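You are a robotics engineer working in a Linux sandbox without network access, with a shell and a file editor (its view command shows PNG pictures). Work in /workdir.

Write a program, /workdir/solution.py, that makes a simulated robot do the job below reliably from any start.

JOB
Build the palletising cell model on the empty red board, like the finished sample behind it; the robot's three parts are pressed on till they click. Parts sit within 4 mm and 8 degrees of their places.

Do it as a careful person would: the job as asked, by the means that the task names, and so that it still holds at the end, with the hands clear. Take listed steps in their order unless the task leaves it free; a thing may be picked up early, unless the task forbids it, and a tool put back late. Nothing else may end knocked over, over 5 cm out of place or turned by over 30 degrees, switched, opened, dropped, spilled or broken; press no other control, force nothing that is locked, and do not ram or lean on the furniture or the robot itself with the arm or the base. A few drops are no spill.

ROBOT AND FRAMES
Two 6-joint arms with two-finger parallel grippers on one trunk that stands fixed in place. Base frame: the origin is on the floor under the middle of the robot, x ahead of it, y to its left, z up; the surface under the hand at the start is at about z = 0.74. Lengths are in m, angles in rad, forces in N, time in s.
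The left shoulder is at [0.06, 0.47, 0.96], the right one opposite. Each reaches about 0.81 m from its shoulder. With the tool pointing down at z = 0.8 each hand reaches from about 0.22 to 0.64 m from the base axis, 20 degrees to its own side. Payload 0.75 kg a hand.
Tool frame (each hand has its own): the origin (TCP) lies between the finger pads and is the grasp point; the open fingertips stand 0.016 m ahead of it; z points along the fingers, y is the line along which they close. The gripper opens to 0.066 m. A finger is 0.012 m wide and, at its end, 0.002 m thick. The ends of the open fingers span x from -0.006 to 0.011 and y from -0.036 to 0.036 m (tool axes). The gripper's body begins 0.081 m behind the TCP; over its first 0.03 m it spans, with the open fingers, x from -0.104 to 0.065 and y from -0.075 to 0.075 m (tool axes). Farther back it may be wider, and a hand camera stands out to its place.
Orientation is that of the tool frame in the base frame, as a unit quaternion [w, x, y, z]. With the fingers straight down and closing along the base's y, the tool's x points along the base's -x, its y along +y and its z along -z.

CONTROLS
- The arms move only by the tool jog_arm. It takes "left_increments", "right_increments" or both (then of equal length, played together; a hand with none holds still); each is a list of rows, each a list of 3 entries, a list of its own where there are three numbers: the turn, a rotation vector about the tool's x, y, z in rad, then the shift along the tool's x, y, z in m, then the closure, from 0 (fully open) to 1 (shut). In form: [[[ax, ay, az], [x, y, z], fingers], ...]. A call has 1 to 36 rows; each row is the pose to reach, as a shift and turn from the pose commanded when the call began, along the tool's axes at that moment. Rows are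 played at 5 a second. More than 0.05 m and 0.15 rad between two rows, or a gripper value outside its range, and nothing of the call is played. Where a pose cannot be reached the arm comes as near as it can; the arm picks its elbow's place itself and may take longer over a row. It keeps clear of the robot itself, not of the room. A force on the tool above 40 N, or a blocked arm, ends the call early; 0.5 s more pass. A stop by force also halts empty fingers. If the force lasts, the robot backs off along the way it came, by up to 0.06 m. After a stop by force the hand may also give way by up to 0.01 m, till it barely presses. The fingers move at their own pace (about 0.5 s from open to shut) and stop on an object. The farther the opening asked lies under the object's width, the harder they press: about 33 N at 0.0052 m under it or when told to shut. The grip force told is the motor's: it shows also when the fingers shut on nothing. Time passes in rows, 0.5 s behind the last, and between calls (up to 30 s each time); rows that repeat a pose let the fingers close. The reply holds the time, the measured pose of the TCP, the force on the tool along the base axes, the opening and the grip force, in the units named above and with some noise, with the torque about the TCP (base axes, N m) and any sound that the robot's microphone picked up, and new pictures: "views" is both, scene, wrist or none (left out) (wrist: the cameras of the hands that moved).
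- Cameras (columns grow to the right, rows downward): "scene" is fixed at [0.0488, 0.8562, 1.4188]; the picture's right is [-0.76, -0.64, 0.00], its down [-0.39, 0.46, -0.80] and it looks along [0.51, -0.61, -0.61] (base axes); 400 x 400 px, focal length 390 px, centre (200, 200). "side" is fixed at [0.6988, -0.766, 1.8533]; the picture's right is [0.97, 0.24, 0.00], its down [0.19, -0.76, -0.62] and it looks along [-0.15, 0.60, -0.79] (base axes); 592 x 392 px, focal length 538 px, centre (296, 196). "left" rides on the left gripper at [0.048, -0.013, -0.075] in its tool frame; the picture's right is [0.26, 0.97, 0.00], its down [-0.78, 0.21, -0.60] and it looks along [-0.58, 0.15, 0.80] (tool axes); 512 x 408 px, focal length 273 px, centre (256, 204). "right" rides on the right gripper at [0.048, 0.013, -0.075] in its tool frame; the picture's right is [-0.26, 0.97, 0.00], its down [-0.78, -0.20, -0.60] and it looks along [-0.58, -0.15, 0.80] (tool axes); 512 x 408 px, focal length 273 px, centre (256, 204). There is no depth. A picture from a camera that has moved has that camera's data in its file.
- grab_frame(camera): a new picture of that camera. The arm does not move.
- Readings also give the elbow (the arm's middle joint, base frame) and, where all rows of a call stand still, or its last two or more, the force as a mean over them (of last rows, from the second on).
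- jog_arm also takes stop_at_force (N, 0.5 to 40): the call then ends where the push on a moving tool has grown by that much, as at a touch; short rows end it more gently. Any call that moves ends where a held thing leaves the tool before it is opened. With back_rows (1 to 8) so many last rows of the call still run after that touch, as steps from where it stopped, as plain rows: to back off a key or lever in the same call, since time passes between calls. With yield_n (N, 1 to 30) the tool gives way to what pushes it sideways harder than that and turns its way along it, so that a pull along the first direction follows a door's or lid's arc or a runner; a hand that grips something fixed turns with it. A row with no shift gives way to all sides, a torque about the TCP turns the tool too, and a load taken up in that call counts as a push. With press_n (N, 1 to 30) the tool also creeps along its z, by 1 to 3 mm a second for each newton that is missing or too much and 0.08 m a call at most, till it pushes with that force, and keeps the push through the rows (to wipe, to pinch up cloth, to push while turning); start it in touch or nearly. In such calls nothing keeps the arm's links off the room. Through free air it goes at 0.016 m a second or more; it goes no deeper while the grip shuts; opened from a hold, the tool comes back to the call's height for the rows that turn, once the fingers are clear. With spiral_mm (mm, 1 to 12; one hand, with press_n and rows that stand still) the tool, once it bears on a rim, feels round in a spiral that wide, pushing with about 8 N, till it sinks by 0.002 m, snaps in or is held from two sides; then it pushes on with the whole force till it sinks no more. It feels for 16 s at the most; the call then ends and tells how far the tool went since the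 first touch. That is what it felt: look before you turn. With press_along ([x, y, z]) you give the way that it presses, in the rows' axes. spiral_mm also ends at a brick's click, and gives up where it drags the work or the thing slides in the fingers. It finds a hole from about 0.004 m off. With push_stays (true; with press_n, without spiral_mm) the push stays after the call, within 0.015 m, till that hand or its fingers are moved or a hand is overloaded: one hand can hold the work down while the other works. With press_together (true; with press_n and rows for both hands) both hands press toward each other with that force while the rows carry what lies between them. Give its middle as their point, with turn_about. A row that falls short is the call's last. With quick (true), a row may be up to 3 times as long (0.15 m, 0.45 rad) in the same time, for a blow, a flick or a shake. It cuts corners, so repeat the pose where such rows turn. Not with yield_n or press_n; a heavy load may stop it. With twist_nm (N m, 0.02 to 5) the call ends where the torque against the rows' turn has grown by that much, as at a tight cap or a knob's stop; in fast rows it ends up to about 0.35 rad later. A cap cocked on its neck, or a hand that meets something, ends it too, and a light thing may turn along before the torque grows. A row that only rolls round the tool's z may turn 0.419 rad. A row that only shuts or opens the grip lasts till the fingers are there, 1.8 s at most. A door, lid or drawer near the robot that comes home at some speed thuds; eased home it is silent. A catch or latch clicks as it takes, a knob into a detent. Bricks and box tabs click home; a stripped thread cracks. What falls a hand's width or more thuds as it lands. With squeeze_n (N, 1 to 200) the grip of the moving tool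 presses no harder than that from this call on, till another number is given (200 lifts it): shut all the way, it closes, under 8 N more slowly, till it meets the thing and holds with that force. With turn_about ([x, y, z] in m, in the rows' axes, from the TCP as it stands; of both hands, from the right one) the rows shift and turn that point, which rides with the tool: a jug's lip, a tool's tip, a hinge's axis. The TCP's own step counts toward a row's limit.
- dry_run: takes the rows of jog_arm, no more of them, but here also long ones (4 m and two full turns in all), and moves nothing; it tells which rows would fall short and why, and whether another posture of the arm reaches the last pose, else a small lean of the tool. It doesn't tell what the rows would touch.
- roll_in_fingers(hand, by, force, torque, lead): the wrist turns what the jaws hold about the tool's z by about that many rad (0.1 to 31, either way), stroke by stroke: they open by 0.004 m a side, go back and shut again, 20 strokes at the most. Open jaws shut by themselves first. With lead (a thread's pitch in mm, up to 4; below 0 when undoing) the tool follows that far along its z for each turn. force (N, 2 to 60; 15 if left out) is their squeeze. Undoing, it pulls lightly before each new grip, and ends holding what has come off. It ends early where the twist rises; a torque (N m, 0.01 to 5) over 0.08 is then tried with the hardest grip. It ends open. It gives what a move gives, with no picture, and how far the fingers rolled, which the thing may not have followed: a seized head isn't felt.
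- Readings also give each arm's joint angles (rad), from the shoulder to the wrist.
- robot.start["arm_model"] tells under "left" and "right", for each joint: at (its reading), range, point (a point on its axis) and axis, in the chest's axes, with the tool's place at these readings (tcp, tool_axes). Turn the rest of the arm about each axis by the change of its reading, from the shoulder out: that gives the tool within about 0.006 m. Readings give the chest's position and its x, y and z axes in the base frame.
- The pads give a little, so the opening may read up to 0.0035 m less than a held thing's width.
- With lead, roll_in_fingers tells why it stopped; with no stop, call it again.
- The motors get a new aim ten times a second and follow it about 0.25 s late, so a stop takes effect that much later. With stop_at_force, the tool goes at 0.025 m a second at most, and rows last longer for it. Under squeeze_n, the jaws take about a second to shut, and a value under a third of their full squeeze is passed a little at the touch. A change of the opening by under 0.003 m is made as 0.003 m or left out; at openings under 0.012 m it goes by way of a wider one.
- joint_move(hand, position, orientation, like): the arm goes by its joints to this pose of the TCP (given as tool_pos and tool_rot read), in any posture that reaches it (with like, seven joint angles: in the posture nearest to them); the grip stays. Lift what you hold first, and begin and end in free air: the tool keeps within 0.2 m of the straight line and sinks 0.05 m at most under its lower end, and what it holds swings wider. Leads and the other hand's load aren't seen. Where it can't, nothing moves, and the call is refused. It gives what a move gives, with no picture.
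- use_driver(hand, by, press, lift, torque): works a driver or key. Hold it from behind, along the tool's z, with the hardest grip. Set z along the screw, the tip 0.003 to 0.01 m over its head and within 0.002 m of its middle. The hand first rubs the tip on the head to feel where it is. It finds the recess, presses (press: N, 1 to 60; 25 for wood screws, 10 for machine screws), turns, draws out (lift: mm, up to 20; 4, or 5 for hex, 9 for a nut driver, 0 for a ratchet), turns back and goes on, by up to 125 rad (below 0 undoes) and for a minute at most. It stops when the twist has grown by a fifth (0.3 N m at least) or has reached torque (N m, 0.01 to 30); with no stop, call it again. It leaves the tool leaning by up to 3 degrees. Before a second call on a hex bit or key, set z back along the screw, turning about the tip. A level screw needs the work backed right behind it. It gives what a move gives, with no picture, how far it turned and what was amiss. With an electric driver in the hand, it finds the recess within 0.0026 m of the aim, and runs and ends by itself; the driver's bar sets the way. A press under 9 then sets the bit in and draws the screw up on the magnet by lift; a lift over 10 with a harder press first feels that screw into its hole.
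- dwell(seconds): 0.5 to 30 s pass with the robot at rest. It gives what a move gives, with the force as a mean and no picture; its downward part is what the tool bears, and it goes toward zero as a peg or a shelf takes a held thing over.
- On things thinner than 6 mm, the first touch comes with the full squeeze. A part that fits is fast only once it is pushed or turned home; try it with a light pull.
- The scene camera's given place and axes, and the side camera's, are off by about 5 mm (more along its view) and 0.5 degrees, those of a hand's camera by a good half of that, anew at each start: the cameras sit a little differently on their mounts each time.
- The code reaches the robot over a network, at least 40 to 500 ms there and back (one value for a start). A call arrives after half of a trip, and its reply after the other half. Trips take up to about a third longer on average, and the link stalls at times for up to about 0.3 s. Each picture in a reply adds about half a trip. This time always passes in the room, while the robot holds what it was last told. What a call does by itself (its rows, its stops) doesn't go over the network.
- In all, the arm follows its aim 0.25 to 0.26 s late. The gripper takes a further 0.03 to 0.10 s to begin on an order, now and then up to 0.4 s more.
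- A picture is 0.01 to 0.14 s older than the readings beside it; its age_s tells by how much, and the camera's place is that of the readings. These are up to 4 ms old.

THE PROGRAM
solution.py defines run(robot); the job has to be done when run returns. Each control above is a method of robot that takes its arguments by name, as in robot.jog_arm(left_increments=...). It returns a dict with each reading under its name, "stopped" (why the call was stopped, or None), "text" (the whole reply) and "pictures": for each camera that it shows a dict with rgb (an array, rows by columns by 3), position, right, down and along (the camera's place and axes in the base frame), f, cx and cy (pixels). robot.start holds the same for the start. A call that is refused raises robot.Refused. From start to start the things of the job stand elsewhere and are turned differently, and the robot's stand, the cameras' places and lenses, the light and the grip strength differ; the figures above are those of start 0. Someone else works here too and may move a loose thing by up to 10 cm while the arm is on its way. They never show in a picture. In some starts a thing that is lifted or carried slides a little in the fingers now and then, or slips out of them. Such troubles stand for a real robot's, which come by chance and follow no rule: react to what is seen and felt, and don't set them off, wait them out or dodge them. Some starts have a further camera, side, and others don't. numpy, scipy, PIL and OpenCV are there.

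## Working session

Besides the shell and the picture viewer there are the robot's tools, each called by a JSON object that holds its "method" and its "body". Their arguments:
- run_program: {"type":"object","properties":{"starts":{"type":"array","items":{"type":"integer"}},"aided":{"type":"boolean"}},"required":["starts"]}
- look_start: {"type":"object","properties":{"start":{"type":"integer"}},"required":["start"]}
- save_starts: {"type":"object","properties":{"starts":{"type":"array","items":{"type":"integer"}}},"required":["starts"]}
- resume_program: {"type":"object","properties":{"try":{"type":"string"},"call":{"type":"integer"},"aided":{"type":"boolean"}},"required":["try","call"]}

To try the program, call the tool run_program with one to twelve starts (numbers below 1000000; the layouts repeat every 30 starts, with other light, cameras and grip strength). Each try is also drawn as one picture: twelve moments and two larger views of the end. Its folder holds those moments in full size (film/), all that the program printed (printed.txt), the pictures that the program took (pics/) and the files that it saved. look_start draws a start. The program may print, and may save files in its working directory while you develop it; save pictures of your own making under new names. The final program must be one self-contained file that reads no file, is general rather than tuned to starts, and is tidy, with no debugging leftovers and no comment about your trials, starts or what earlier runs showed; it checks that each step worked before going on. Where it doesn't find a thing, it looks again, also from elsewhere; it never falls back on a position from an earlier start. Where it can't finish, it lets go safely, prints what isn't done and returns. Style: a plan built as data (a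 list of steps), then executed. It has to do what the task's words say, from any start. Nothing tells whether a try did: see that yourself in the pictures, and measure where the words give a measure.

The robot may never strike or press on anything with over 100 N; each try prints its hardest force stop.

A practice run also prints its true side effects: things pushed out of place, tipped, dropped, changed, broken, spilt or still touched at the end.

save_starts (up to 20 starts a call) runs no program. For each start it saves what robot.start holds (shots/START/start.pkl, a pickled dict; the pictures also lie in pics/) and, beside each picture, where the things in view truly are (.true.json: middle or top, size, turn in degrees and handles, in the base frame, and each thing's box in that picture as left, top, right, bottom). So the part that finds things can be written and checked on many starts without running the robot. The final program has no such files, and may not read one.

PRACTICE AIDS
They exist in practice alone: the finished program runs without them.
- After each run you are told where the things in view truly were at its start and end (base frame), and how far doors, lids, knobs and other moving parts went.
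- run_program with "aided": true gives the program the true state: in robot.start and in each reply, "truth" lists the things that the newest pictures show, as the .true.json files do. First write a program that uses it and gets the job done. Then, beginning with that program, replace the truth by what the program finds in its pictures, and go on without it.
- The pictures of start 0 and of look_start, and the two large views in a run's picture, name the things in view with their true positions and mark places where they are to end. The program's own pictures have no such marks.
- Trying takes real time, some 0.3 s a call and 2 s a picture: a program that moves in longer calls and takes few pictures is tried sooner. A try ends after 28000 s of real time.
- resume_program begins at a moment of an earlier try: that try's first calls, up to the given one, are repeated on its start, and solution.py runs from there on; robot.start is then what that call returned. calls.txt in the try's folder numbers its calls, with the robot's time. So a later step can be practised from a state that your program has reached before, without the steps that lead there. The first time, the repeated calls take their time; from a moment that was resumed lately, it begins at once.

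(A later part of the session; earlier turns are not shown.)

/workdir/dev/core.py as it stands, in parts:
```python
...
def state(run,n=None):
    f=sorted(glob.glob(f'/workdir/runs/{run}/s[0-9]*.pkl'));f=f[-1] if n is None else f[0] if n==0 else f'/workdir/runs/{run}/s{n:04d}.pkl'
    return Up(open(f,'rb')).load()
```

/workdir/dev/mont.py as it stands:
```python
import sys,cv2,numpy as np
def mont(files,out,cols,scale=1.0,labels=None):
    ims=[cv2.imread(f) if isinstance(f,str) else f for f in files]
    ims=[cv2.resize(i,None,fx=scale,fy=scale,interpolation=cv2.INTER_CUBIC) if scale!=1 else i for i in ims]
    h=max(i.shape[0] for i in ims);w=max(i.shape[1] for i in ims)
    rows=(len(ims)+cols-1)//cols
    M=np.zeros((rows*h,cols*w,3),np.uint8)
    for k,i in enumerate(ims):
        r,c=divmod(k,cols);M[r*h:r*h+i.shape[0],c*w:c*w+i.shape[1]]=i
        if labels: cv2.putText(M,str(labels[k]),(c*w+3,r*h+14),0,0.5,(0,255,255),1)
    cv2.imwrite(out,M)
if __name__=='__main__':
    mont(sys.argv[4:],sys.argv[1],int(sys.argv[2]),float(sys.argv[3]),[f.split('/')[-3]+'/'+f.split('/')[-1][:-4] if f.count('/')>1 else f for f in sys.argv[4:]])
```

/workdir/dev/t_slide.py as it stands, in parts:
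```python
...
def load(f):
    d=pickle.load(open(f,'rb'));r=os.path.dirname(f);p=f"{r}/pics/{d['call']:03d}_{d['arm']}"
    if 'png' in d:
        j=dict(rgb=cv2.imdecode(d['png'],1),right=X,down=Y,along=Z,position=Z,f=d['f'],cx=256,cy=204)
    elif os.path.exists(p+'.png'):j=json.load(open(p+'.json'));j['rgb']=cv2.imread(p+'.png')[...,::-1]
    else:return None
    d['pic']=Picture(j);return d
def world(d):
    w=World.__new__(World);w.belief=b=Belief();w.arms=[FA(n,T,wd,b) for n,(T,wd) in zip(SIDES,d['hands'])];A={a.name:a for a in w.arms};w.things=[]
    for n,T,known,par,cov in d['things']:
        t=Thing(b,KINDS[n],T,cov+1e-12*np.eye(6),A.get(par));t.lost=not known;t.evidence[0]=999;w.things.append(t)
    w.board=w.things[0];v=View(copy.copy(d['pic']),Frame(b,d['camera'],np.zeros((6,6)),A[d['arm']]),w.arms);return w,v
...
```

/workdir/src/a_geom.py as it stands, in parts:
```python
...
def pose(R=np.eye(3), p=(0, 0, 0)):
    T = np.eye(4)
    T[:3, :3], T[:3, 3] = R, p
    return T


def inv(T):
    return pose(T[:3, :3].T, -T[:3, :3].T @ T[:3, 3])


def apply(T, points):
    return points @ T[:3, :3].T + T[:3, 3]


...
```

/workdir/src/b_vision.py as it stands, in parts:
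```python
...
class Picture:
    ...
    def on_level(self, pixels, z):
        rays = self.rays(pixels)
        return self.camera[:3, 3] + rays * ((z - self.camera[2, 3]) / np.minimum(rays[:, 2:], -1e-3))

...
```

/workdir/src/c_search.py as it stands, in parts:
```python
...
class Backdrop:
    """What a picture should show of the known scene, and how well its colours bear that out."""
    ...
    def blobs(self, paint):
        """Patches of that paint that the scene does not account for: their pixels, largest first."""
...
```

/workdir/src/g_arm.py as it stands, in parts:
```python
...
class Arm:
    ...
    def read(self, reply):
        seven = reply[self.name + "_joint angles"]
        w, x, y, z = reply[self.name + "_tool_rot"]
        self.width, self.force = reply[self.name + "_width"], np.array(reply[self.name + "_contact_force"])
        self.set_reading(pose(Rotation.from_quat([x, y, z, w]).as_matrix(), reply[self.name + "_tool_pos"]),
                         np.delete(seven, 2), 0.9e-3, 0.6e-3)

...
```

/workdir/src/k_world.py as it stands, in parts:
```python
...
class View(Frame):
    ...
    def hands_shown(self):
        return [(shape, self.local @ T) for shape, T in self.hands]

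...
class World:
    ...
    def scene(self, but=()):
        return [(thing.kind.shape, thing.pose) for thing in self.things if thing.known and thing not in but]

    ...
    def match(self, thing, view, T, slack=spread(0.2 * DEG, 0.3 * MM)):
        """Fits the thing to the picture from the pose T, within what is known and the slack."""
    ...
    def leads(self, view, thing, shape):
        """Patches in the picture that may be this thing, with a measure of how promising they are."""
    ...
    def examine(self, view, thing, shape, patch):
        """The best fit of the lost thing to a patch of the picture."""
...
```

{"method": "run_program", "body": {"starts": [152,153,154,155,157,158,161,163,168,170,172]}}

```text
start 152: the program ran to its end; ended at 1868 s after 843 calls; force stops 0; side effects: none; picture: runs/033_start152/film.png
truly, at the start (base frame, m): model board middle [0.509, 0.029, 0.755], turned -93.0 degrees; magazine post middle [0.533, 0.482, 0.798], turned -84.0 degrees; model fence middle [0.612, -0.196, 0.789], turned -1.0 degrees; magazine post middle [0.538, 0.434, 0.798], turned -84.0 degrees; model fence middle [0.61, -0.246, 0.789], turned -1.0 degrees; magazine post middle [0.543, 0.386, 0.798], turned -84.0 degrees; model fence middle [0.609, -0.296, 0.789], turned -1.0 degrees; model beacon middle [0.548, 0.338, 0.798], turned -84.0 degrees; model pallet middle [0.492, -0.218, 0.748], turned -98.0 degrees; model cabinet middle [0.329, 0.087, 0.783], turned -140.0 degrees; model wheel middle [0.57, 0.252, 0.752], turned 81.0 degrees; model wheel middle [0.493, 0.266, 0.752], turned -61.0 degrees; model wheel middle [0.674, 0.441, 0.752], turned -141.0 degrees; model wheel middle [0.342, 0.18, 0.752], turned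 -132.0 degrees; model wheel middle [0.369, 0.252, 0.752], turned 65.0 degrees; robot base middle [0.428, -0.309, 0.763], turned 16.0 degrees
truly, at the end (base frame, m): model board middle [0.509, 0.029, 0.755], turned -93.0 degrees; magazine post middle [0.455, 0.124, 0.806], turned -139.0 degrees; model fence middle [0.597, -0.033, 0.797], turned 87.0 degrees; magazine post middle [0.458, 0.171, 0.806], turned -123.0 degrees; model fence middle [0.603, 0.064, 0.797], turned 87.0 degrees; magazine post middle [0.497, 0.145, 0.806], turned -63.0 degrees; model fence middle [0.522, -0.126, 0.797], turned -3.0 degrees; model beacon middle [0.591, -0.114, 0.806], turned -64.0 degrees; model pallet middle [0.468, -0.066, 0.764], turned -93.0 degrees; model cabinet middle [0.588, 0.153, 0.799], turned -93.0 degrees; model wheel middle [0.444, -0.064, 0.784], turned -35.0 degrees; model wheel middle [0.469, 0.147, 0.782], turned -23.0 degrees; model wheel middle [0.491, -0.068, 0.784], turned -157.0 degrees; model wheel middle [0.471, 0.148, 0.83], turned 148.0 degrees; model wheel middle [0.47, 0.148, 0.806], turned 58.0 degrees; robot base middle [0.474, 0.043, 0.78], turned -93.0 degrees
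magazine wheel 1: the wheel does not lie as it seemed to
The model is built.

start 153: the program ran to its end; ended at 2017 s after 869 calls; force stops 0; side effects: none; picture: runs/033_start153/film.png
truly, at the start (base frame, m): model board middle [0.531, 0.019, 0.755], turned -85.0 degrees; magazine post middle [0.601, 0.408, 0.798], turned -89.0 degrees; model fence middle [0.623, -0.272, 0.789], turned 5.0 degrees; magazine post middle [0.602, 0.36, 0.798], turned -89.0 degrees; model fence middle [0.627, -0.322, 0.789], turned 5.0 degrees; magazine post middle [0.603, 0.312, 0.798], turned -89.0 degrees; model fence middle [0.631, -0.372, 0.789], turned 5.0 degrees; model beacon middle [0.604, 0.264, 0.798], turned -89.0 degrees; model pallet middle [0.49, -0.257, 0.748], turned -103.0 degrees; model cabinet middle [0.686, 0.285, 0.783], turned -158.0 degrees; model wheel middle [0.519, 0.447, 0.752], turned 93.0 degrees; model wheel middle [0.336, 0.285, 0.752], turned 5.0 degrees; model wheel middle [0.522, 0.358, 0.752], turned 113.0 degrees; model wheel middle [0.342, 0.449, 0.752], turned 175.0 degrees; model wheel middle [0.347, 0.137, 0.752], turned 77.0 degrees; robot base middle [0.343, -0.263, 0.763], turned -32.0 degrees
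truly, at the end (base frame, m): model board middle [0.531, 0.019, 0.755], turned -85.0 degrees; magazine post middle [0.46, 0.151, 0.806], turned -116.0 degrees; model fence middle [0.619, 0.066, 0.797], turned 95.0 degrees; magazine post middle [0.464, 0.104, 0.806], turned -26.0 degrees; model fence middle [0.627, -0.031, 0.797], turned 95.0 degrees; magazine post middle [0.502, 0.131, 0.806], turned -115.0 degrees; model fence middle [0.566, -0.133, 0.797], turned 5.0 degrees; model beacon middle [0.632, -0.111, 0.806], turned -131.0 degrees; model pallet middle [0.504, -0.082, 0.764], turned -85.0 degrees; model cabinet middle [0.591, 0.152, 0.799], turned -85.0 degrees; model wheel middle [0.475, 0.13, 0.806], turned 38.0 degrees; model wheel middle [0.48, -0.084, 0.784], turned -178.0 degrees; model wheel middle [0.529, -0.08, 0.784], turned -28.0 degrees; model wheel middle [0.476, 0.128, 0.83], turned 168.0 degrees; model wheel middle [0.476, 0.129, 0.782], turned 83.0 degrees; robot base middle [0.495, 0.027, 0.78], turned -85.0 degrees
cabinet: the cabinet does not lie as it seemed to
The model is built.

start 154: the program ran to its end; ended at 2086 s after 957 calls; force stops 0; side effects: none; picture: runs/033_start154/film.png
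truly, at the start (base frame, m): model board middle [0.444, 0.076, 0.755], turned -15.0 degrees; magazine post middle [0.565, 0.437, 0.798], turned -90.0 degrees; model fence middle [0.601, -0.205, 0.789], turned -12.0 degrees; magazine post middle [0.565, 0.389, 0.798], turned -90.0 degrees; model fence middle [0.59, -0.254, 0.789], turned -12.0 degrees; magazine post middle [0.565, 0.341, 0.798], turned -90.0 degrees; model fence middle [0.58, -0.303, 0.789], turned -12.0 degrees; model beacon middle [0.565, 0.293, 0.798], turned -90.0 degrees; model pallet middle [0.447, -0.155, 0.748], turned 74.0 degrees; model cabinet middle [0.46, 0.33, 0.783], turned 54.0 degrees; model wheel middle [0.471, 0.434, 0.752], turned 167.0 degrees; model wheel middle [0.654, 0.396, 0.752], turned 51.0 degrees; model wheel middle [0.347, 0.414, 0.752], turned -101.0 degrees; model wheel middle [0.357, 0.527, 0.752], turned -137.0 degrees; model wheel middle [0.368, 0.296, 0.752], turned 113.0 degrees; robot base middle [0.565, -0.429, 0.763], turned -162.0 degrees
truly, at the end (base frame, m): model board middle [0.444, 0.076, 0.755], turned -15.0 degrees; magazine post middle [0.328, 0.088, 0.806], turned 165.0 degrees; model fence middle [0.598, 0.058, 0.797], turned 75.0 degrees; magazine post middle [0.34, 0.042, 0.806], turned -120.0 degrees; model fence middle [0.429, 0.175, 0.797], turned -15.0 degrees; magazine post middle [0.295, 0.054, 0.806], turned -75.0 degrees; model fence middle [0.523, 0.15, 0.797], turned 165.0 degrees; model beacon middle [0.6, 0.128, 0.806], turned 30.0 degrees; model pallet middle [0.53, 0.017, 0.764], turned 165.0 degrees; model cabinet middle [0.339, 0.178, 0.799], turned -15.0 degrees; model wheel middle [0.536, 0.041, 0.784], turned -95.0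 degrees; model wheel middle [0.524, -0.007, 0.784], turned 22.0 degrees; model wheel middle [0.322, 0.061, 0.83], turned -166.0 degrees; model wheel middle [0.322, 0.062, 0.806], turned 155.0 degrees; model wheel middle [0.321, 0.062, 0.782], turned 160.0 degrees; robot base middle [0.423, 0.045, 0.78], turned -15.0 degrees
cabinet: the cabinet does not lie as it seemed to
The model is built.

start 155: the program ran to its end; ended at 1966 s after 968 calls; force stops 0; side effects: none; picture: runs/033_start155/film.png
truly, at the start (base frame, m): model board middle [0.503, -0.003, 0.755], turned -93.0 degrees; magazine post middle [0.588, 0.399, 0.798], turned -103.0 degrees; model fence middle [0.628, -0.237, 0.789], turned 7.0 degrees; magazine post middle [0.578, 0.352, 0.798], turned -103.0 degrees; model fence middle [0.634, -0.287, 0.789], turned 7.0 degrees; magazine post middle [0.567, 0.305, 0.798], turned -103.0 degrees; model fence middle [0.639, -0.337, 0.789], turned 7.0 degrees; model beacon middle [0.557, 0.258, 0.798], turned -103.0 degrees; model pallet middle [0.483, -0.228, 0.748], turned -92.0 degrees; model cabinet middle [0.722, 0.347, 0.783], turned 83.0 degrees; model wheel middle [0.336, 0.14, 0.752], turned 154.0 degrees; model wheel middle [0.347, 0.36, 0.752], turned -163.0 degrees; model wheel middle [0.338, 0.27, 0.752], turned -7.0 degrees; model wheel middle [0.732, 0.429, 0.752], turned 48.0 degrees; model wheel middle [0.663, 0.211, 0.752], turned 177.0 degrees; robot base middle [0.714, -0.414, 0.763], turned 107.0 degrees
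truly, at the end (base frame, m): model board middle [0.503, -0.003, 0.755], turned -93.0 degrees; magazine post middle [0.453, 0.138, 0.806], turned -153.0 degrees; model fence middle [0.591, -0.067, 0.797], turned 87.0 degrees; magazine post middle [0.492, 0.113, 0.806], turned -125.0 degrees; model fence middle [0.598, 0.032, 0.797], turned 87.0 degrees; magazine post middle [0.45, 0.091, 0.806], turned 176.0 degrees; model fence middle [0.516, -0.158, 0.797], turned -3.0 degrees; model beacon middle [0.585, -0.146, 0.806], turned -139.0 degrees; model pallet middle [0.462, -0.099, 0.764], turned 87.0 degrees; model cabinet middle [0.583, 0.12, 0.799], turned -93.0 degrees; model wheel middle [0.465, 0.115, 0.806], turned 148.0 degrees; model wheel middle [0.466, 0.115, 0.83], turned 141.0 degrees; model wheel middle [0.465, 0.114, 0.782], turned -19.0 degrees; model wheel middle [0.486, -0.1, 0.784], turned 19.0 degrees; model wheel middle [0.438, -0.097, 0.784], turned 115.0 degrees; robot base middle [0.469, 0.011, 0.78], turned -94.0 degrees
fence 1: there is no room to take the fence that way
pallet wheel 2: the wheel does not lie as it seemed to
forearm: that is out of the arm's reach
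The model is built.

start 157: the program ran to its end; ended at 2290 s after 900 calls; force stops 0; side effects: none; picture: runs/033_start157/film.png
truly, at the start (base frame, m): model board middle [0.472, -0.049, 0.755], turned -86.0 degrees; magazine post middle [0.552, 0.331, 0.798], turned -89.0 degrees; model fence middle [0.539, -0.307, 0.789], turned -2.0 degrees; magazine post middle [0.553, 0.283, 0.798], turned -89.0 degrees; model fence middle [0.537, -0.357, 0.789], turned -2.0 degrees; magazine post middle [0.554, 0.235, 0.798], turned -89.0 degrees; model fence middle [0.536, -0.407, 0.789], turned -2.0 degrees; model beacon middle [0.554, 0.187, 0.798], turned -89.0 degrees; model pallet middle [0.319, -0.315, 0.748], turned -102.0 degrees; model cabinet middle [0.634, 0.2, 0.783], turned 164.0 degrees; model wheel middle [0.472, 0.2, 0.752], turned 113.0 degrees; model wheel middle [0.434, 0.285, 0.752], turned -6.0 degrees; model wheel middle [0.456, 0.362, 0.752], turned -178.0 degrees; model wheel middle [0.444, 0.459, 0.752], turned 64.0 degrees; model wheel middle [0.332, 0.262, 0.752], turned 129.0 degrees; robot base middle [0.329, -0.496, 0.763], turned 168.0 degrees
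truly, at the end (base frame, m): model board middle [0.472, -0.049, 0.755], turned -86.0 degrees; magazine post middle [0.446, 0.064, 0.806], turned -86.0 degrees; model fence middle [0.568, -0.1, 0.797], turned 94.0 degrees; magazine post middle [0.407, 0.038, 0.806], turned -26.0 degrees; model fence middle [0.505, -0.201, 0.797], turned 4.0 degrees; magazine post middle [0.403, 0.085, 0.806], turned -117.0 degrees; model fence middle [0.561, -0.002, 0.797], turned -86.0 degrees; model beacon middle [0.572, -0.18, 0.806], turned -132.0 degrees; model pallet middle [0.444, -0.149, 0.764], turned -86.0 degrees; model cabinet middle [0.534, 0.084, 0.799], turned -86.0 degrees; model wheel middle [0.421, -0.152, 0.784], turned -67.0 degrees; model wheel middle [0.418, 0.062, 0.83], turned 10.0 degrees; model wheel middle [0.417, 0.063, 0.806], turned 123.0 degrees; model wheel middle [0.418, 0.062, 0.782], turned 23.0 degrees; model wheel middle [0.468, -0.149, 0.784], turned -146.0 degrees; robot base middle [0.436, -0.039, 0.78], turned -86.0 degrees
forearm: there is no room to take the forearm that way
The model is built.

start 158: the program ran to its end; ended at 1985 s after 841 calls; force stops 0; side effects: none; picture: runs/033_start158/film.png
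truly, at the start (base frame, m): model board middle [0.436, 0.075, 0.755], turned -88.0 degrees; magazine post middle [0.574, 0.457, 0.798], turned -89.0 degrees; model fence middle [0.599, -0.216, 0.789], turned 20.0 degrees; magazine post middle [0.575, 0.409, 0.798], turned -89.0 degrees; model fence middle [0.617, -0.263, 0.789], turned 20.0 degrees; magazine post middle [0.576, 0.361, 0.798], turned -89.0 degrees; model fence middle [0.634, -0.31, 0.789], turned 20.0 degrees; model beacon middle [0.577, 0.313, 0.798], turned -89.0 degrees; model pallet middle [0.473, -0.243, 0.748], turned -118.0 degrees; model cabinet middle [0.439, 0.332, 0.783], turned 72.0 degrees; model wheel middle [0.316, 0.382, 0.752], turned 101.0 degrees; model wheel middle [0.703, 0.328, 0.752], turned 157.0 degrees; model wheel middle [0.315, 0.302, 0.752], turned -92.0 degrees; model wheel middle [0.615, 0.149, 0.752], turned 86.0 degrees; model wheel middle [0.339, 0.469, 0.752], turned 118.0 degrees; robot base middle [0.543, -0.451, 0.763], turned 27.0 degrees
truly, at the end (base frame, m): model board middle [0.436, 0.075, 0.755], turned -88.0 degrees; magazine post middle [0.373, 0.212, 0.806], turned -119.0 degrees; model fence middle [0.53, 0.019, 0.797], turned 92.0 degrees; magazine post middle [0.415, 0.189, 0.806], turned -104.0 degrees; model fence middle [0.462, -0.079, 0.797], turned 2.0 degrees; magazine post middle [0.375, 0.165, 0.806], turned -119.0 degrees; model fence middle [0.527, 0.117, 0.797], turned 92.0 degrees; model beacon middle [0.53, -0.06, 0.806], turned 135.0 degrees; model pallet middle [0.404, -0.024, 0.764], turned 92.0 degrees; model cabinet middle [0.504, 0.205, 0.799], turned -88.0 degrees; model wheel middle [0.388, 0.188, 0.83], turned 39.0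 degrees; model wheel middle [0.379, -0.025, 0.784], turned 180.0 degrees; model wheel middle [0.388, 0.188, 0.782], turned -94.0 degrees; model wheel middle [0.428, -0.023, 0.784], turned 80.0 degrees; model wheel middle [0.387, 0.188, 0.806], turned 76.0 degrees; robot base middle [0.401, 0.086, 0.78], turned -88.0 degrees
magazine wheel 1: the wheel does not lie as it seemed to
cabinet: the cabinet does not lie as it seemed to
The model is built.

start 161: the program ran to its end; ended at 2063 s after 829 calls; force stops 0; side effects: none; picture: runs/033_start161/film.png
truly, at the start (base frame, m): model board middle [0.441, 0.042, 0.755], turned 164.0 degrees; magazine post middle [0.618, 0.393, 0.798], turned -94.0 degrees; model fence middle [0.568, -0.182, 0.789], turned 2.0 degrees; magazine post middle [0.614, 0.345, 0.798], turned -94.0 degrees; model fence middle [0.57, -0.232, 0.789], turned 2.0 degrees; magazine post middle [0.611, 0.297, 0.798], turned -94.0 degrees; model fence middle [0.573, -0.282, 0.789], turned 2.0 degrees; model beacon middle [0.607, 0.249, 0.798], turned -94.0 degrees; model pallet middle [0.395, -0.183, 0.748], turned -64.0 degrees; model cabinet middle [0.293, 0.272, 0.783], turned -147.0 degrees; model wheel middle [0.399, 0.469, 0.752], turned 4.0 degrees; model wheel middle [0.39, 0.539, 0.752], turned 169.0 degrees; model wheel middle [0.732, 0.424, 0.752], turned -4.0 degrees; model wheel middle [0.575, 0.492, 0.752], turned 79.0 degrees; model wheel middle [0.503, 0.343, 0.752], turned -26.0 degrees; robot base middle [0.298, -0.24, 0.763], turned 178.0 degrees
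truly, at the end (base frame, m): model board middle [0.44, 0.042, 0.755], turned 164.0 degrees; magazine post middle [0.544, 0.073, 0.806], turned 105.0 degrees; model fence middle [0.286, 0.062, 0.797], turned 74.0 degrees; magazine post middle [0.556, 0.027, 0.806], turned 117.0 degrees; model fence middle [0.359, -0.031, 0.797], turned -16.0 degrees; magazine post middle [0.59, 0.06, 0.806], turned -164.0 degrees; model fence middle [0.453, -0.058, 0.797], turned -16.0 degrees; model beacon middle [0.283, -0.007, 0.806], turned -15.0 degrees; model pallet middle [0.356, 0.103, 0.764], turned 164.0 degrees; model cabinet middle [0.543, -0.063, 0.799], turned 164.0 degrees; model wheel middle [0.564, 0.053, 0.806], turned 123.0 degrees; model wheel middle [0.563, 0.053, 0.782], turned -30.0 degrees; model wheel middle [0.361, 0.124, 0.784], turned 107.0 degrees; model wheel middle [0.35, 0.08, 0.784], turned 16.0 degrees; model wheel middle [0.563, 0.053, 0.83], turned -107.0 degrees; robot base middle [0.461, 0.072, 0.78], turned 164.0 degrees
The model is built.

start 163: the program ran to its end; ended at 2089 s after 951 calls; force stops 0; side effects: none; picture: runs/033_start163/film.png
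truly, at the start (base frame, m): model board middle [0.448, -0.036, 0.755], turned -178.0 degrees; magazine post middle [0.549, 0.323, 0.798], turned -94.0 degrees; model fence middle [0.512, -0.247, 0.789], turned 13.0 degrees; magazine post middle [0.546, 0.275, 0.798], turned -94.0 degrees; model fence middle [0.523, -0.296, 0.789], turned 13.0 degrees; magazine post middle [0.543, 0.227, 0.798], turned -94.0 degrees; model fence middle [0.534, -0.344, 0.789], turned 13.0 degrees; model beacon middle [0.54, 0.18, 0.798], turned -94.0 degrees; model pallet middle [0.324, -0.232, 0.748], turned 40.0 degrees; model cabinet middle [0.702, 0.272, 0.783], turned -83.0 degrees; model wheel middle [0.312, 0.236, 0.752], turned 66.0 degrees; model wheel middle [0.42, 0.275, 0.752], turned -55.0 degrees; model wheel middle [0.457, 0.446, 0.752], turned -130.0 degrees; model wheel middle [0.639, 0.169, 0.752], turned 149.0 degrees; model wheel middle [0.355, 0.147, 0.752], turned 64.0 degrees; robot base middle [0.535, -0.538, 0.763], turned -56.0 degrees
truly, at the end (base frame, m): model board middle [0.448, -0.036, 0.755], turned -178.0 degrees; magazine post middle [0.585, 0.027, 0.806], turned -43.0 degrees; model fence middle [0.294, -0.062, 0.797], turned 92.0 degrees; magazine post middle [0.538, 0.026, 0.806], turned 167.0 degrees; model fence middle [0.392, -0.129, 0.797], turned 2.0 degrees; magazine post middle [0.562, -0.015, 0.806], turned 150.0 degrees; model fence middle [0.49, -0.127, 0.797], turned 2.0 degrees; model beacon middle [0.312, -0.13, 0.806], turned -178.0 degrees; model pallet middle [0.349, -0.004, 0.764], turned 2.0 degrees; model cabinet middle [0.578, -0.104, 0.799], turned -178.0 degrees; model wheel middle [0.562, 0.014, 0.806], turned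 -107.0 degrees; model wheel middle [0.35, -0.028, 0.784], turned 136.0 degrees; model wheel middle [0.562, 0.012, 0.782], turned 26.0 degrees; model wheel middle [0.35, 0.02, 0.784], turned 26.0 degrees; model wheel middle [0.562, 0.012, 0.83], turned -130.0 degrees; robot base middle [0.459, 0.0, 0.78], turned -178.0 degrees
post 2: the arm did not get there
The model is built.

start 168: the program ran to its end; ended at 2077 s after 862 calls; force stops 0; side effects: none; picture: runs/033_start168/film.png
truly, at the start (base frame, m): model board middle [0.523, 0.185, 0.755], turned -86.0 degrees; magazine post middle [0.658, 0.59, 0.798], turned -58.0 degrees; model fence middle [0.59, -0.069, 0.789], turned -3.0 degrees; magazine post middle [0.683, 0.549, 0.798], turned -58.0 degrees; model fence middle [0.588, -0.119, 0.789], turned -3.0 degrees; magazine post middle [0.708, 0.508, 0.798], turned -58.0 degrees; model fence middle [0.585, -0.169, 0.789], turned -3.0 degrees; model beacon middle [0.733, 0.467, 0.798], turned -58.0 degrees; model pallet middle [0.452, -0.046, 0.748], turned -94.0 degrees; model cabinet middle [0.554, 0.416, 0.783], turned 146.0 degrees; model wheel middle [0.36, 0.614, 0.752], turned -126.0 degrees; model wheel middle [0.4, 0.441, 0.752], turned 45.0 degrees; model wheel middle [0.339, 0.129, 0.752], turned -172.0 degrees; model wheel middle [0.43, 0.552, 0.752], turned 160.0 degrees; model wheel middle [0.341, 0.31, 0.752], turned 121.0 degrees; robot base middle [0.477, -0.275, 0.763], turned 89.0 degrees
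truly, at the end (base frame, m): model board middle [0.523, 0.185, 0.755], turned -86.0 degrees; magazine post middle [0.458, 0.272, 0.806], turned 96.0 degrees; model fence middle [0.611, 0.232, 0.797], turned 94.0 degrees; magazine post middle [0.496, 0.298, 0.806], turned 138.0 degrees; model fence middle [0.619, 0.134, 0.797], turned 94.0 degrees; magazine post middle [0.454, 0.319, 0.806], turned 123.0 degrees; model fence middle [0.556, 0.033, 0.797], turned 5.0 degrees; model beacon middle [0.623, 0.054, 0.806], turned -87.0 degrees; model pallet middle [0.495, 0.085, 0.764], turned -86.0 degrees; model cabinet middle [0.585, 0.318, 0.799], turned -86.0 degrees; model wheel middle [0.519, 0.086, 0.784], turned -42.0 degrees; model wheel middle [0.469, 0.297, 0.83], turned 8.0 degrees; model wheel middle [0.47, 0.297, 0.782], turned -129.0 degrees; model wheel middle [0.47, 0.297, 0.806], turned 117.0 degrees; model wheel middle [0.472, 0.084, 0.784], turned 143.0 degrees; robot base middle [0.487, 0.194, 0.78], turned -86.0 degrees
fence 1: that is out of the arm's reach
The model is built.

start 170: the program ran to its end; ended at 2641 s after 1132 calls; force stops 0; side effects: none; picture: runs/033_start170/film.png
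truly, at the start (base frame, m): model board middle [0.464, -0.058, 0.755], turned 79.0 degrees; magazine post middle [0.555, 0.352, 0.798], turned -85.0 degrees; model fence middle [0.575, -0.292, 0.789], turned 2.0 degrees; magazine post middle [0.559, 0.304, 0.798], turned -85.0 degrees; model fence middle [0.576, -0.342, 0.789], turned 2.0 degrees; magazine post middle [0.564, 0.257, 0.798], turned -85.0 degrees; model fence middle [0.578, -0.392, 0.789], turned 2.0 degrees; model beacon middle [0.568, 0.209, 0.798], turned -85.0 degrees; model pallet middle [0.415, -0.326, 0.748], turned -56.0 degrees; model cabinet middle [0.641, 0.244, 0.783], turned -168.0 degrees; model wheel middle [0.461, 0.205, 0.752], turned 74.0 degrees; model wheel middle [0.291, 0.266, 0.752], turned 170.0 degrees; model wheel middle [0.669, 0.335, 0.752], turned -136.0 degrees; model wheel middle [0.472, 0.332, 0.752], turned -13.0 degrees; model wheel middle [0.461, 0.41, 0.752], turned -44.0 degrees; robot base middle [0.43, -0.481, 0.763], turned -36.0 degrees
truly, at the end (base frame, m): model board middle [0.464, -0.058, 0.755], turned 79.0 degrees; magazine post middle [0.504, -0.159, 0.806], turned -57.0 degrees; model fence middle [0.472, 0.097, 0.797], turned 169.0 degrees; magazine post middle [0.495, -0.205, 0.806], turned -26.0 degrees; model fence middle [0.385, 0.017, 0.797], turned 79.0 degrees; magazine post middle [0.46, -0.174, 0.806], turned -56.0 degrees; model fence middle [0.366, -0.079, 0.797], turned 79.0 degrees; model beacon middle [0.402, 0.095, 0.806], turned 3.0 degrees; model pallet middle [0.517, 0.031, 0.764], turned 79.0 degrees; model cabinet middle [0.369, -0.17, 0.799], turned 79.0 degrees; model wheel middle [0.486, -0.18, 0.782], turned 77.0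 degrees; model wheel middle [0.485, -0.179, 0.83], turned 170.0 degrees; model wheel middle [0.541, 0.027, 0.784], turned -118.0 degrees; model wheel middle [0.493, 0.036, 0.784], turned 168.0 degrees; model wheel middle [0.486, -0.18, 0.806], turned -80.0 degrees; robot base middle [0.496, -0.077, 0.78], turned 79.0 degrees
cabinet: the cabinet does not lie as it seemed to
The model is built.

start 172: the program ran to its end; ended at 2650 s after 1070 calls; force stops 0; side effects: none; picture: runs/033_start172/film.png
truly, at the start (base frame, m): model board middle [0.423, 0.037, 0.755], turned 90.0 degrees; magazine post middle [0.464, 0.418, 0.798], turned -67.0 degrees; model fence middle [0.542, -0.195, 0.789], turned 5.0 degrees; magazine post middle [0.483, 0.373, 0.798], turned -67.0 degrees; model fence middle [0.547, -0.245, 0.789], turned 5.0 degrees; magazine post middle [0.502, 0.329, 0.798], turned -67.0 degrees; model fence middle [0.551, -0.295, 0.789], turned 5.0 degrees; model beacon middle [0.521, 0.285, 0.798], turned -67.0 degrees; model pallet middle [0.358, -0.219, 0.748], turned 122.0 degrees; model cabinet middle [0.555, 0.541, 0.783], turned 34.0 degrees; model wheel middle [0.29, 0.292, 0.752], turned 121.0 degrees; model wheel middle [0.285, 0.45, 0.752], turned -145.0 degrees; model wheel middle [0.327, 0.372, 0.752], turned 99.0 degrees; model wheel middle [0.363, 0.493, 0.752], turned -14.0 degrees; model wheel middle [0.601, 0.24, 0.752], turned -60.0 degrees; robot base middle [0.556, -0.406, 0.763], turned -48.0 degrees
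truly, at the end (base frame, m): model board middle [0.423, 0.037, 0.755], turned 90.0 degrees; magazine post middle [0.482, -0.101, 0.806], turned 60.0 degrees; model fence middle [0.331, 0.094, 0.797], turned 90.0 degrees; magazine post middle [0.441, -0.078, 0.806], turned 105.0 degrees; model fence middle [0.4, 0.191, 0.797], turned 0.0 degrees; magazine post middle [0.482, -0.054, 0.806], turned 105.0 degrees; model fence middle [0.331, -0.004, 0.797], turned 90.0 degrees; model beacon middle [0.332, 0.175, 0.806], turned -89.0 degrees; model pallet middle [0.457, 0.135, 0.764], turned -89.0 degrees; model cabinet middle [0.351, -0.092, 0.799], turned 90.0 degrees; model wheel middle [0.47, -0.076, 0.83], turned -105.0 degrees; model wheel middle [0.468, -0.077, 0.782], turned -32.0 degrees; model wheel middle [0.469, -0.076, 0.806], turned -102.0 degrees; model wheel middle [0.433, 0.136, 0.784], turned -71.0 degrees; model wheel middle [0.482, 0.136, 0.784], turned 117.0 degrees; robot base middle [0.458, 0.026, 0.78], turned 90.0 degrees
pallet: the pallet does not lie as it seemed to
forearm: there is nothing between the fingers
The model is built.
```

```bash
cd /workdir && cp -r src dev/src_033 && grep -n -B22 -A32 "! .*nothing between" runs/033_start172/log.txt | grep -vE " way v| [lr] (board|fence|wheel|cabinet|base|post|beacon|pallet|rod)" | cut -c1-190 | head -60
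```

```text
655-[780 1842s c160 w1532]   push [  0.8  -0.9 -16. ] read [ 6.3 -5.3 16.2] moved [-0.  -0.1  0.   0.4  0.2 -0.3]
656-[781 1843s c160 w1535]   push [  3.2  -3.  -22. ] read [-12.5  10.9  16.4] moved [ 0.2 -0.  -0.3 -0.  -0.3  0. ]
657-[782 1845s c160 w1537]   TEXT jog_arm ['heard: snap']
658-[782 1845s c160 w1537]   push [  0.1  -0.4 -27. ] read [ 8.1 -7.9 24.4] moved [-0.  -0.1 -0.1 -0.3  0.1 -1. ]
659-[782 1845s c160 w1537]  < press True
660-[782 1845s c160 w1537]  > ease upper arm@[453.8  22.6 848.7]
661-[788 1856s c160 w1545] > next_pick
662-[788 1856s c160 w1545] < next_pick ('forearm', 'forearm@[ 347.3 -450.9  755.8]', np.float64(7.0), 'Pass')
663-[788 1856s c160 w1545] > audit
667-[790 1859s c162 w1550]  holds wheel True [  -0.8   -0.2 -150.     0.3    0.3   -0. ]
668-[790 1859s c162 w1550]  holds wheel True [-0.  -0.  90.2  0.6 -0.   0.1]
669-[790 1859s c162 w1550] < audit True
670-[790 1859s c162 w1550] > pick forearm@[ 347.3 -450.9  755.8] right pad[95.   0.  41.5] z[-0.3 -0.9  0. ] w13 c3.0
671-[795 1873s c162 w1557]  v163 r forearm True 0.86 n359 [-1.5 -0.9 -0.1  0.8  0.5  3.2] 
672-[800 1883s c163 w1563]  v164 r forearm True 0.80 n443 [-0.4 -0.3 -0.   0.1  0.5  1.3] 
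673-[802 1888s c163 w1566]  take width 12.9 pad off [0.1 0.2 0.2] tilt 24
674-[805 1893s c163 w1571]  v165 r forearm True 0.72 n387 [-0.6 -0.   0.1 -0.7 -0.1  0.6] 
675-[805 1893s c163 w1571] > hand_over forearm@[ 346.  -452.4  792.6] pass at [440.  80. 980.] to left pad[ 0.   0.  30.3] z[-0.3  0.  -0.9] w29 c0.0
676-[808 1908s c163 w1582]  TEXT jog_arm ['stopped in row 11 (right hand): the held thing left the tool; the commanded pose is now the measured one']
677:[808 1908s c163 w1582] ! hand_over Trouble('there is nothing between the fingers')
678-[808 1908s c163 w1582] > recover
679-[809 1910s c163 w1583]  > hunt
680-[809 1910s c163 w1583]   > move_joints
682-[813 1915s c164 w1586]   search forearm False []  166
685-[815 1923s c165 w1593]   search forearm False [0, 0]  167
688-[817 1929s c168 w1599]   search forearm False [0.18, 0.1, 0.11]  168
690-[821 1942s c169 w1605]   search forearm False []  169
693-[823 1946s c169 w1608]   search forearm False []  170
694-[827 1958s c170 w1614]   search forearm False []  171
695-[827 1958s c170 w1614]   > move_joints
697-[832 1964s c172 w1620]   search forearm False [0.08, 0]  172
698-[835 1976s c172 w1626]   search forearm False []  173
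700-[837 1981s c172 w1629]   search forearm False []  174
701-[839 1988s c172 w1633]   search forearm False []  175
703-[843 1997s c175 w1641]   search forearm False [0.07, 0, 0]  176
705-[845 2004s c177 w1647]   search forearm False [0, 0]  177
707-[847 2010s c178 w1651]   search forearm False [0]  178
```

View /workdir/runs/033_start172/film.png

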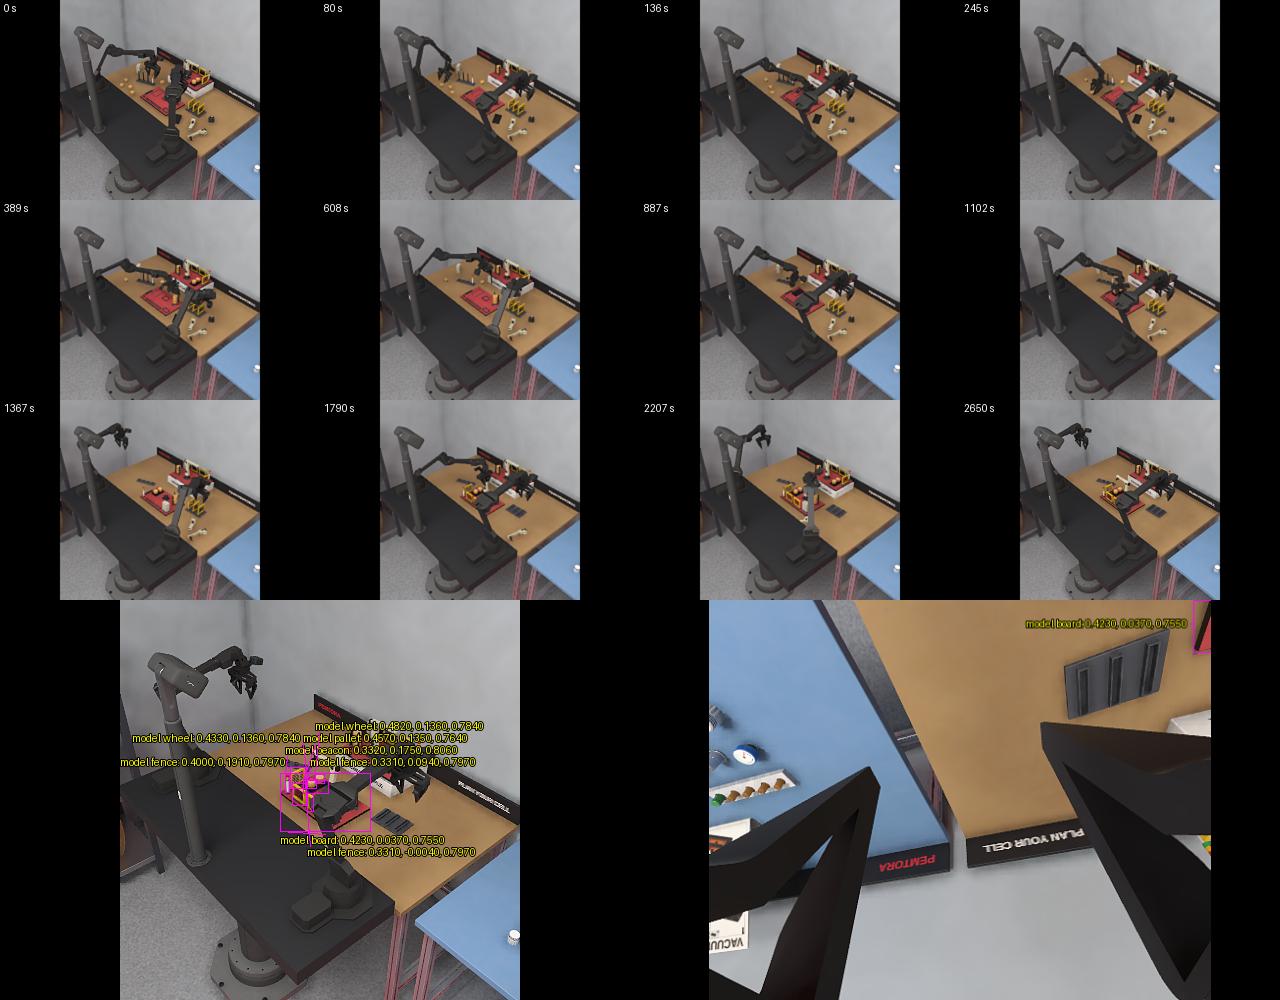

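```bash
cd /workdir && sed -n '707,2000p' runs/033_start172/log.txt | grep -E "search|hunt|next_pick \(|audit|! |lower|snap|take w|hand_over" | cut -c1-150 | awk '/search forearm False/{n++; if(n%6)next} {print}' | head -50; cat dev/sheet.py
```

```text
[858 2040s c182 w1674]   search forearm False [0]  183
[860 2048s c184 w1680] > audit
[871 2087s c188 w1703] < audit True
[871 2087s c188 w1703] > hunt
[882 2112s c193 w1722]  search forearm False [0, 0, 0.07]  193
[895 2162s c204 w1756]  search forearm False [0.07, 0, 0.07]  199
[912 2206s c210 w1782]  search forearm False []  205
[920 2227s c211 w1792] > audit
[943 2300s c218 w1835] < audit True
[943 2300s c218 w1835] > hunt
[946 2311s c219 w1841]  search forearm True [0.46] forearm@[ 237.7 -140.1  748.1] 214
[946 2311s c219 w1842] < next_pick ('forearm', 'forearm@[ 237.7 -140.1  748.1]', np.float64(11.1), 'Pass')
[946 2311s c219 w1842] > audit
[950 2320s c220 w1847] < audit True
[960 2346s c221 w1861]  take width 14.8 pad off [-0.2  0.6 -0.5] tilt 24
[963 2353s c222 w1868] > hand_over forearm@[ 239.6 -146.1  891.5] pass at [360.  80. 980.] to left pad[95.   0.  40.5] z[-0.2  0.  -1. ] w15 c0.9
[976 2395s c225 w1902]  take width 15.0 pad off [-0.1 -0.3  0.4] tilt 53
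[993 2438s c227 w1933]  lower forearm sunk -1.2/0 doubt 1.98 from [-0.5 -0.2  4.4] to [-0.  -0.1  1.2] turn [0.1 0.  0. ] tilt 10
[999 2448s c227 w1938] < next_pick ('forearm', 'forearm@[585.1 164.7 767.2]', np.float64(2.4), 'Put')
[999 2448s c227 w1938] > audit
[1003 2458s c228 w1943] < audit True
[1016 2488s c228 w1958]  take width 29.1 pad off [-0.2 -0.6  0.2] tilt 30
[1044 2575s c244 w2033]  lower forearm sunk 8.0/12 doubt 0.66 from [ 0.1 -0.1 15.6] to [ 0.3 -1.5  4. ] turn [-0.   0.1  0.4] tilt 30
[1048 2582s c244 w2042]   TEXT jog_arm ['heard: snap']
[1054 2593s c244 w2049] > audit
[1068 2633s c251 w2074] < audit True
import sys,cv2,numpy as np
run=sys.argv[1];ims=[]
for a in sys.argv[2:]:
    n,*c=a.split(':');im=cv2.imread(f'/workdir/runs/{run}/v{int(n):03d}.jpg')
    if im is None:continue
    if c:x,y,r=map(int,c[0].split(','));im=cv2.copyMakeBorder(im,r,r,r,r,0)[y:y+2*r,x:x+2*r]
    ims.append(im)
k=2 if len(ims) in(2,4) else 3 if len(ims)>1 else 1;W=min(1000,1950//k);H=W*4//5
ims=[cv2.resize(i,(int(H*i.shape[1]/i.shape[0]),H),interpolation=cv2.INTER_AREA) for i in ims];ims=[cv2.copyMakeBorder(i,0,0,0,max(0,W-i.shape[1]),0)[:,:W] for i in ims]
while len(ims)%k:ims.append(ims[0]*0)
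cv2.imwrite('/workdir/view/a.png',np.vstack([np.hstack(ims[i:i+k]) for i in range(0,len(ims),k)]))
```

```bash
cd /workdir && export OMP_NUM_THREADS=1 OPENBLAS_NUM_THREADS=1 && cat dev/t_slide.py | head -30; cat > /tmp/c3.py <<'E'
exec(open('/workdir/dev/core.py').read())
P=np.array([[.2377,-.1401,.7481]])
for n in range(166,215):
    v=pickle.load(open(f'/workdir/runs/033_start172/v{n:03d}.pkl','rb'));p=apply(inv(v['camera']),P)[0];px=p[:2]/p[2]*v['f']+[256,204]
    if p[2]>0 and (px>-30).all() and (px<[540,440]).all():print(n,v['arm'],px.round(),p[2].round(2))
b=state('033_start172',808);a=b.world.arms[1];print(a.pose[:3,3],a.q)
E
python /tmp/c3.py
```

```text
exec(open('/workdir/dev/core.py').read())
import json,os
class FA(Arm):
    pose=None
    def __init__(s,name,T,w,b):s.name,s.pose,s.width,s.b=name,T,w,b
    def slopes(s):return np.zeros((6,len(s.b.cov)))
def load(f):
    d=pickle.load(open(f,'rb'));r=os.path.dirname(f);p=f"{r}/pics/{d['call']:03d}_{d['arm']}"
    if 'png' in d:
        j=dict(rgb=cv2.imdecode(d['png'],1),right=X,down=Y,along=Z,position=Z,f=d['f'],cx=256,cy=204)
    elif os.path.exists(p+'.png'):j=json.load(open(p+'.json'));j['rgb']=cv2.imread(p+'.png')[...,::-1]
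    else:return None
    d['pic']=Picture(j);return d
def world(d):
    w=World.__new__(World);w.belief=b=Belief();w.arms=[FA(n,T,wd,b) for n,(T,wd) in zip(SIDES,d['hands'])];A={a.name:a for a in w.arms};w.things=[]
    for n,T,known,par,cov in d['things']:
        t=Thing(b,KINDS[n],T,cov+1e-12*np.eye(6),A.get(par));t.lost=not known;t.evidence[0]=999;w.things.append(t)
    w.board=w.things[0];v=View(copy.copy(d['pic']),Frame(b,d['camera'],np.zeros((6,6)),A[d['arm']]),w.arms);return w,v
def views(pat='023_*'):
    for f in sorted(glob.glob(f'/workdir/runs/{pat}/v[0-9]*.pkl')):
        d=load(f)
        if d:d['tag']=f.split('start')[1].replace('.pkl','');yield d
167 right [155. 193.] 0.51
168 right [ 53. 157.] 0.38
171 right [ 68. 284.] 0.55
172 left [129. 104.] 0.35
176 left [ 65. 101.] 0.53
177 left [234. 245.] 0.61
179 left [ -2. 351.] 0.49
180 left [ 82. 262.] 0.62
185 left [174. 187.] 0.44
186 left [134. 293.] 0.38
191 right [199.  62.] 0.34
193 left [364.  -7.] 0.47
196 right [115. 322.] 0.57
197 right [151. 255.] 0.45
198 right [197. 356.] 0.37
199 left [ 65. 103.] 0.53
200 left [185. 333.] 0.7
201 left [113. 348.] 0.77
208 left [268. 209.] 0.52
210 right [243. 409.] 0.25
211 right [376. 255.] 0.35
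214 right [215. 331.] 0.59
[ 0.44 -0.26  0.91] [ 0.62  0.16  2.   -0.52  0.6   1.65]
```

```bash
cd /workdir && cat > /tmp/c4.py <<'E'
exec(open('/workdir/dev/core.py').read())
P=np.array([[.2377,-.1401,.7481]]);T=[]
for n in (167,168,172,185,191,214):
    v=pickle.load(open(f'/workdir/runs/033_start172/v{n:03d}.pkl','rb'));p=apply(inv(v['camera']),P)[0];px=p[:2]/p[2]*v['f']+[256,204]
    im=(255*(cv2.imdecode(v['png'],1)[...,::-1]/255.)**.7).astype(np.uint8).copy();cv2.circle(im,tuple(px.astype(int)),50,(0,255,0),1);cv2.putText(im,str(n),(5,20),0,.7,(255,255,255),2);T.append(im)
cv2.imwrite('/workdir/view/a.png',np.vstack([np.hstack(T[:3]),np.hstack(T[3:])]))
E
python /tmp/c4.py
```

```text
(no output)
```

View /workdir/view/a.png

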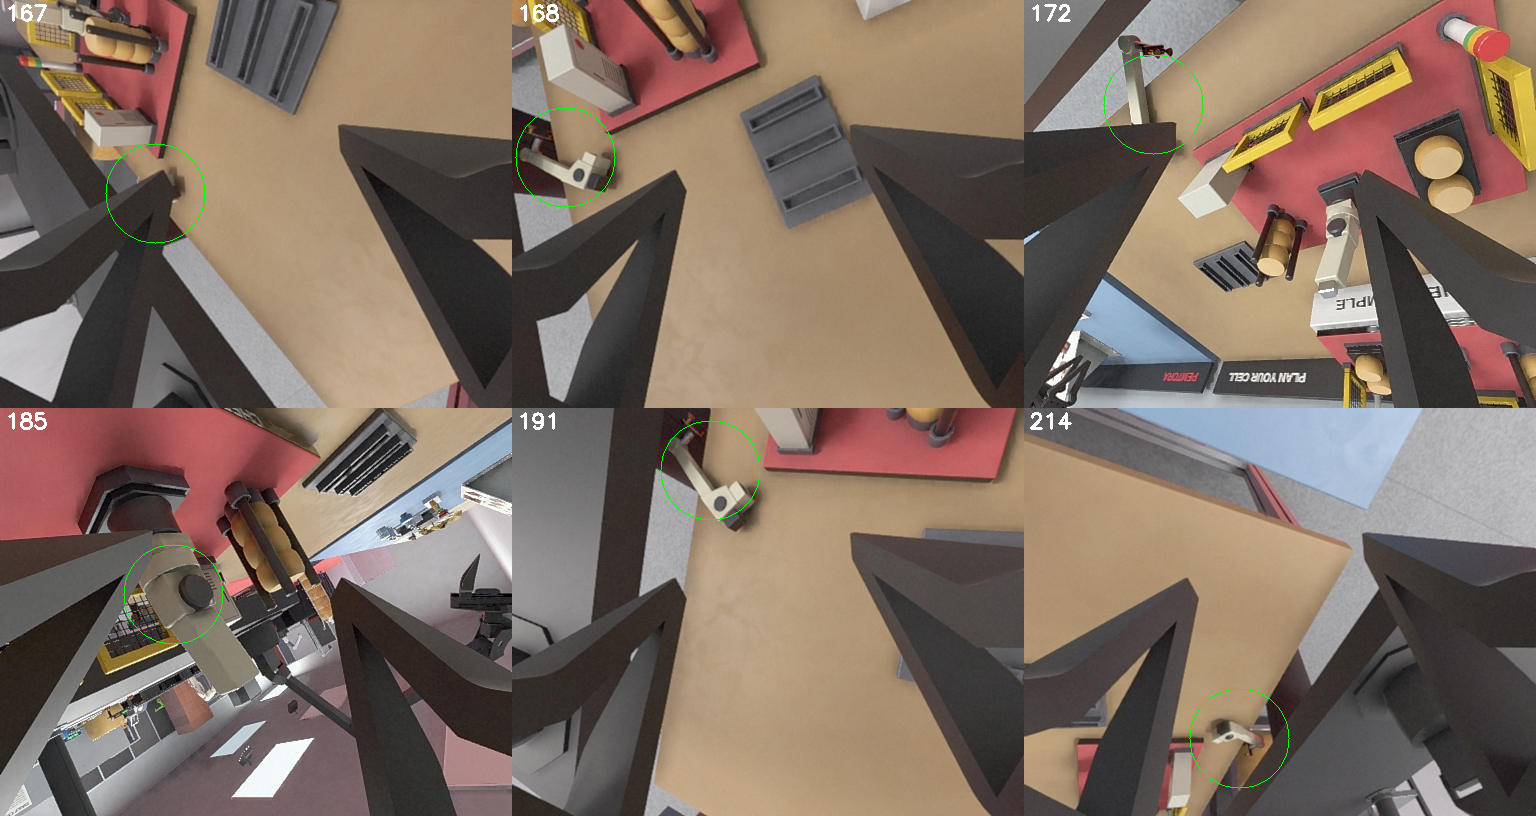

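```bash
cd /workdir && export OMP_NUM_THREADS=1 OPENBLAS_NUM_THREADS=1 && cat > /tmp/c5.py <<'E'
exec(open('/workdir/dev/t_slide.py').read())
for n in (168,172,191,211,214):
    d=load(f'/workdir/runs/033_start172/v{n:03d}.pkl');w,v=world(d);t=next(t for t in w.things if t.kind.name=='forearm');t.fallen=True
    print(n,t.lost)
    bd=Backdrop(v.picture,w.scene()+v.hands_shown())
    for p in bd.blobs(t.kind.paint)[:6]:print('  blob',len(p),p.mean(0).round(),v.picture.on_level(p.mean(0)[None],.75)[0])
    for pr,p in w.leads(v,t,t.kind.shape):
        f=w.examine(v,t,t.kind.shape,p);print('  lead',round(pr),p.mean(0).round(),round(f.quality,2),f.match and (round(f.match.share,2),apply(f.match.pose,t.kind.shape.middle)*1000))
# table edge
d=load('/workdir/runs/033_start172/v191.pkl');w,v=world(d);print(v.picture.on_level(np.array([[143,372.],[180,140]]),.74)*1000)
E
python /tmp/c5.py
```

```text
168 True
  blob 1306 [ 59. 168.] [ 0.25 -0.16  0.75]
  blob 213 [ 7. 34.] [0.2  0.07 0.75]
  blob 198 [56. 43.] [0.28 0.02 0.75]
  lead 337 [ 59. 168.] 0.18 (0.72, array([ 236.89, -145.7 ,  748.28]))
  lead 29 [ 7. 34.] 0.11 (0.31, array([239.63,  50.42, 761.72]))
  lead 59 [56. 43.] 0.1 (0.3, array([240.82,  52.84, 758.38]))
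172 True
  blob 761 [108.  87.] [ 0.21 -0.15  0.75]
  blob 97 [306. 285.] [ 0.63 -0.09  0.75]
  lead 70 [108.  87.] 0.08 (0.27, array([ 237.79, -179.47,  757.14]))
  lead 29 [306. 285.] 0 None
191 True
  blob 1601 [199.  80.] [ 0.24 -0.16  0.75]
  blob 66 [174. 160.] [ 0.23 -0.27  0.75]
  lead 341 [199.  80.] 0 None
211 True
  blob 287 [378. 269.] [ 0.2  -0.14  0.75]
  blob 117 [492.  37.] [ 0.49 -0.19  0.75]
  blob 54 [327. 403.] [-2.    0.09  0.75]
  blob 37 [162. 163.] [0.39 0.12 0.75]
  blob 35 [176. 180.] [0.36 0.11 0.75]
  lead 27 [378. 269.] 0.06 (0.44, array([ 262.88, -123.29,  785.33]))
214 True
  blob 493 [211. 327.] [ 0.25 -0.16  0.75]
  lead 178 [211. 327.] 0.46 (0.75, array([ 237.37, -139.27,  747.11]))
[[ 222.   -594.08  740.  ]
 [ 222.51 -238.51  740.  ]]
```

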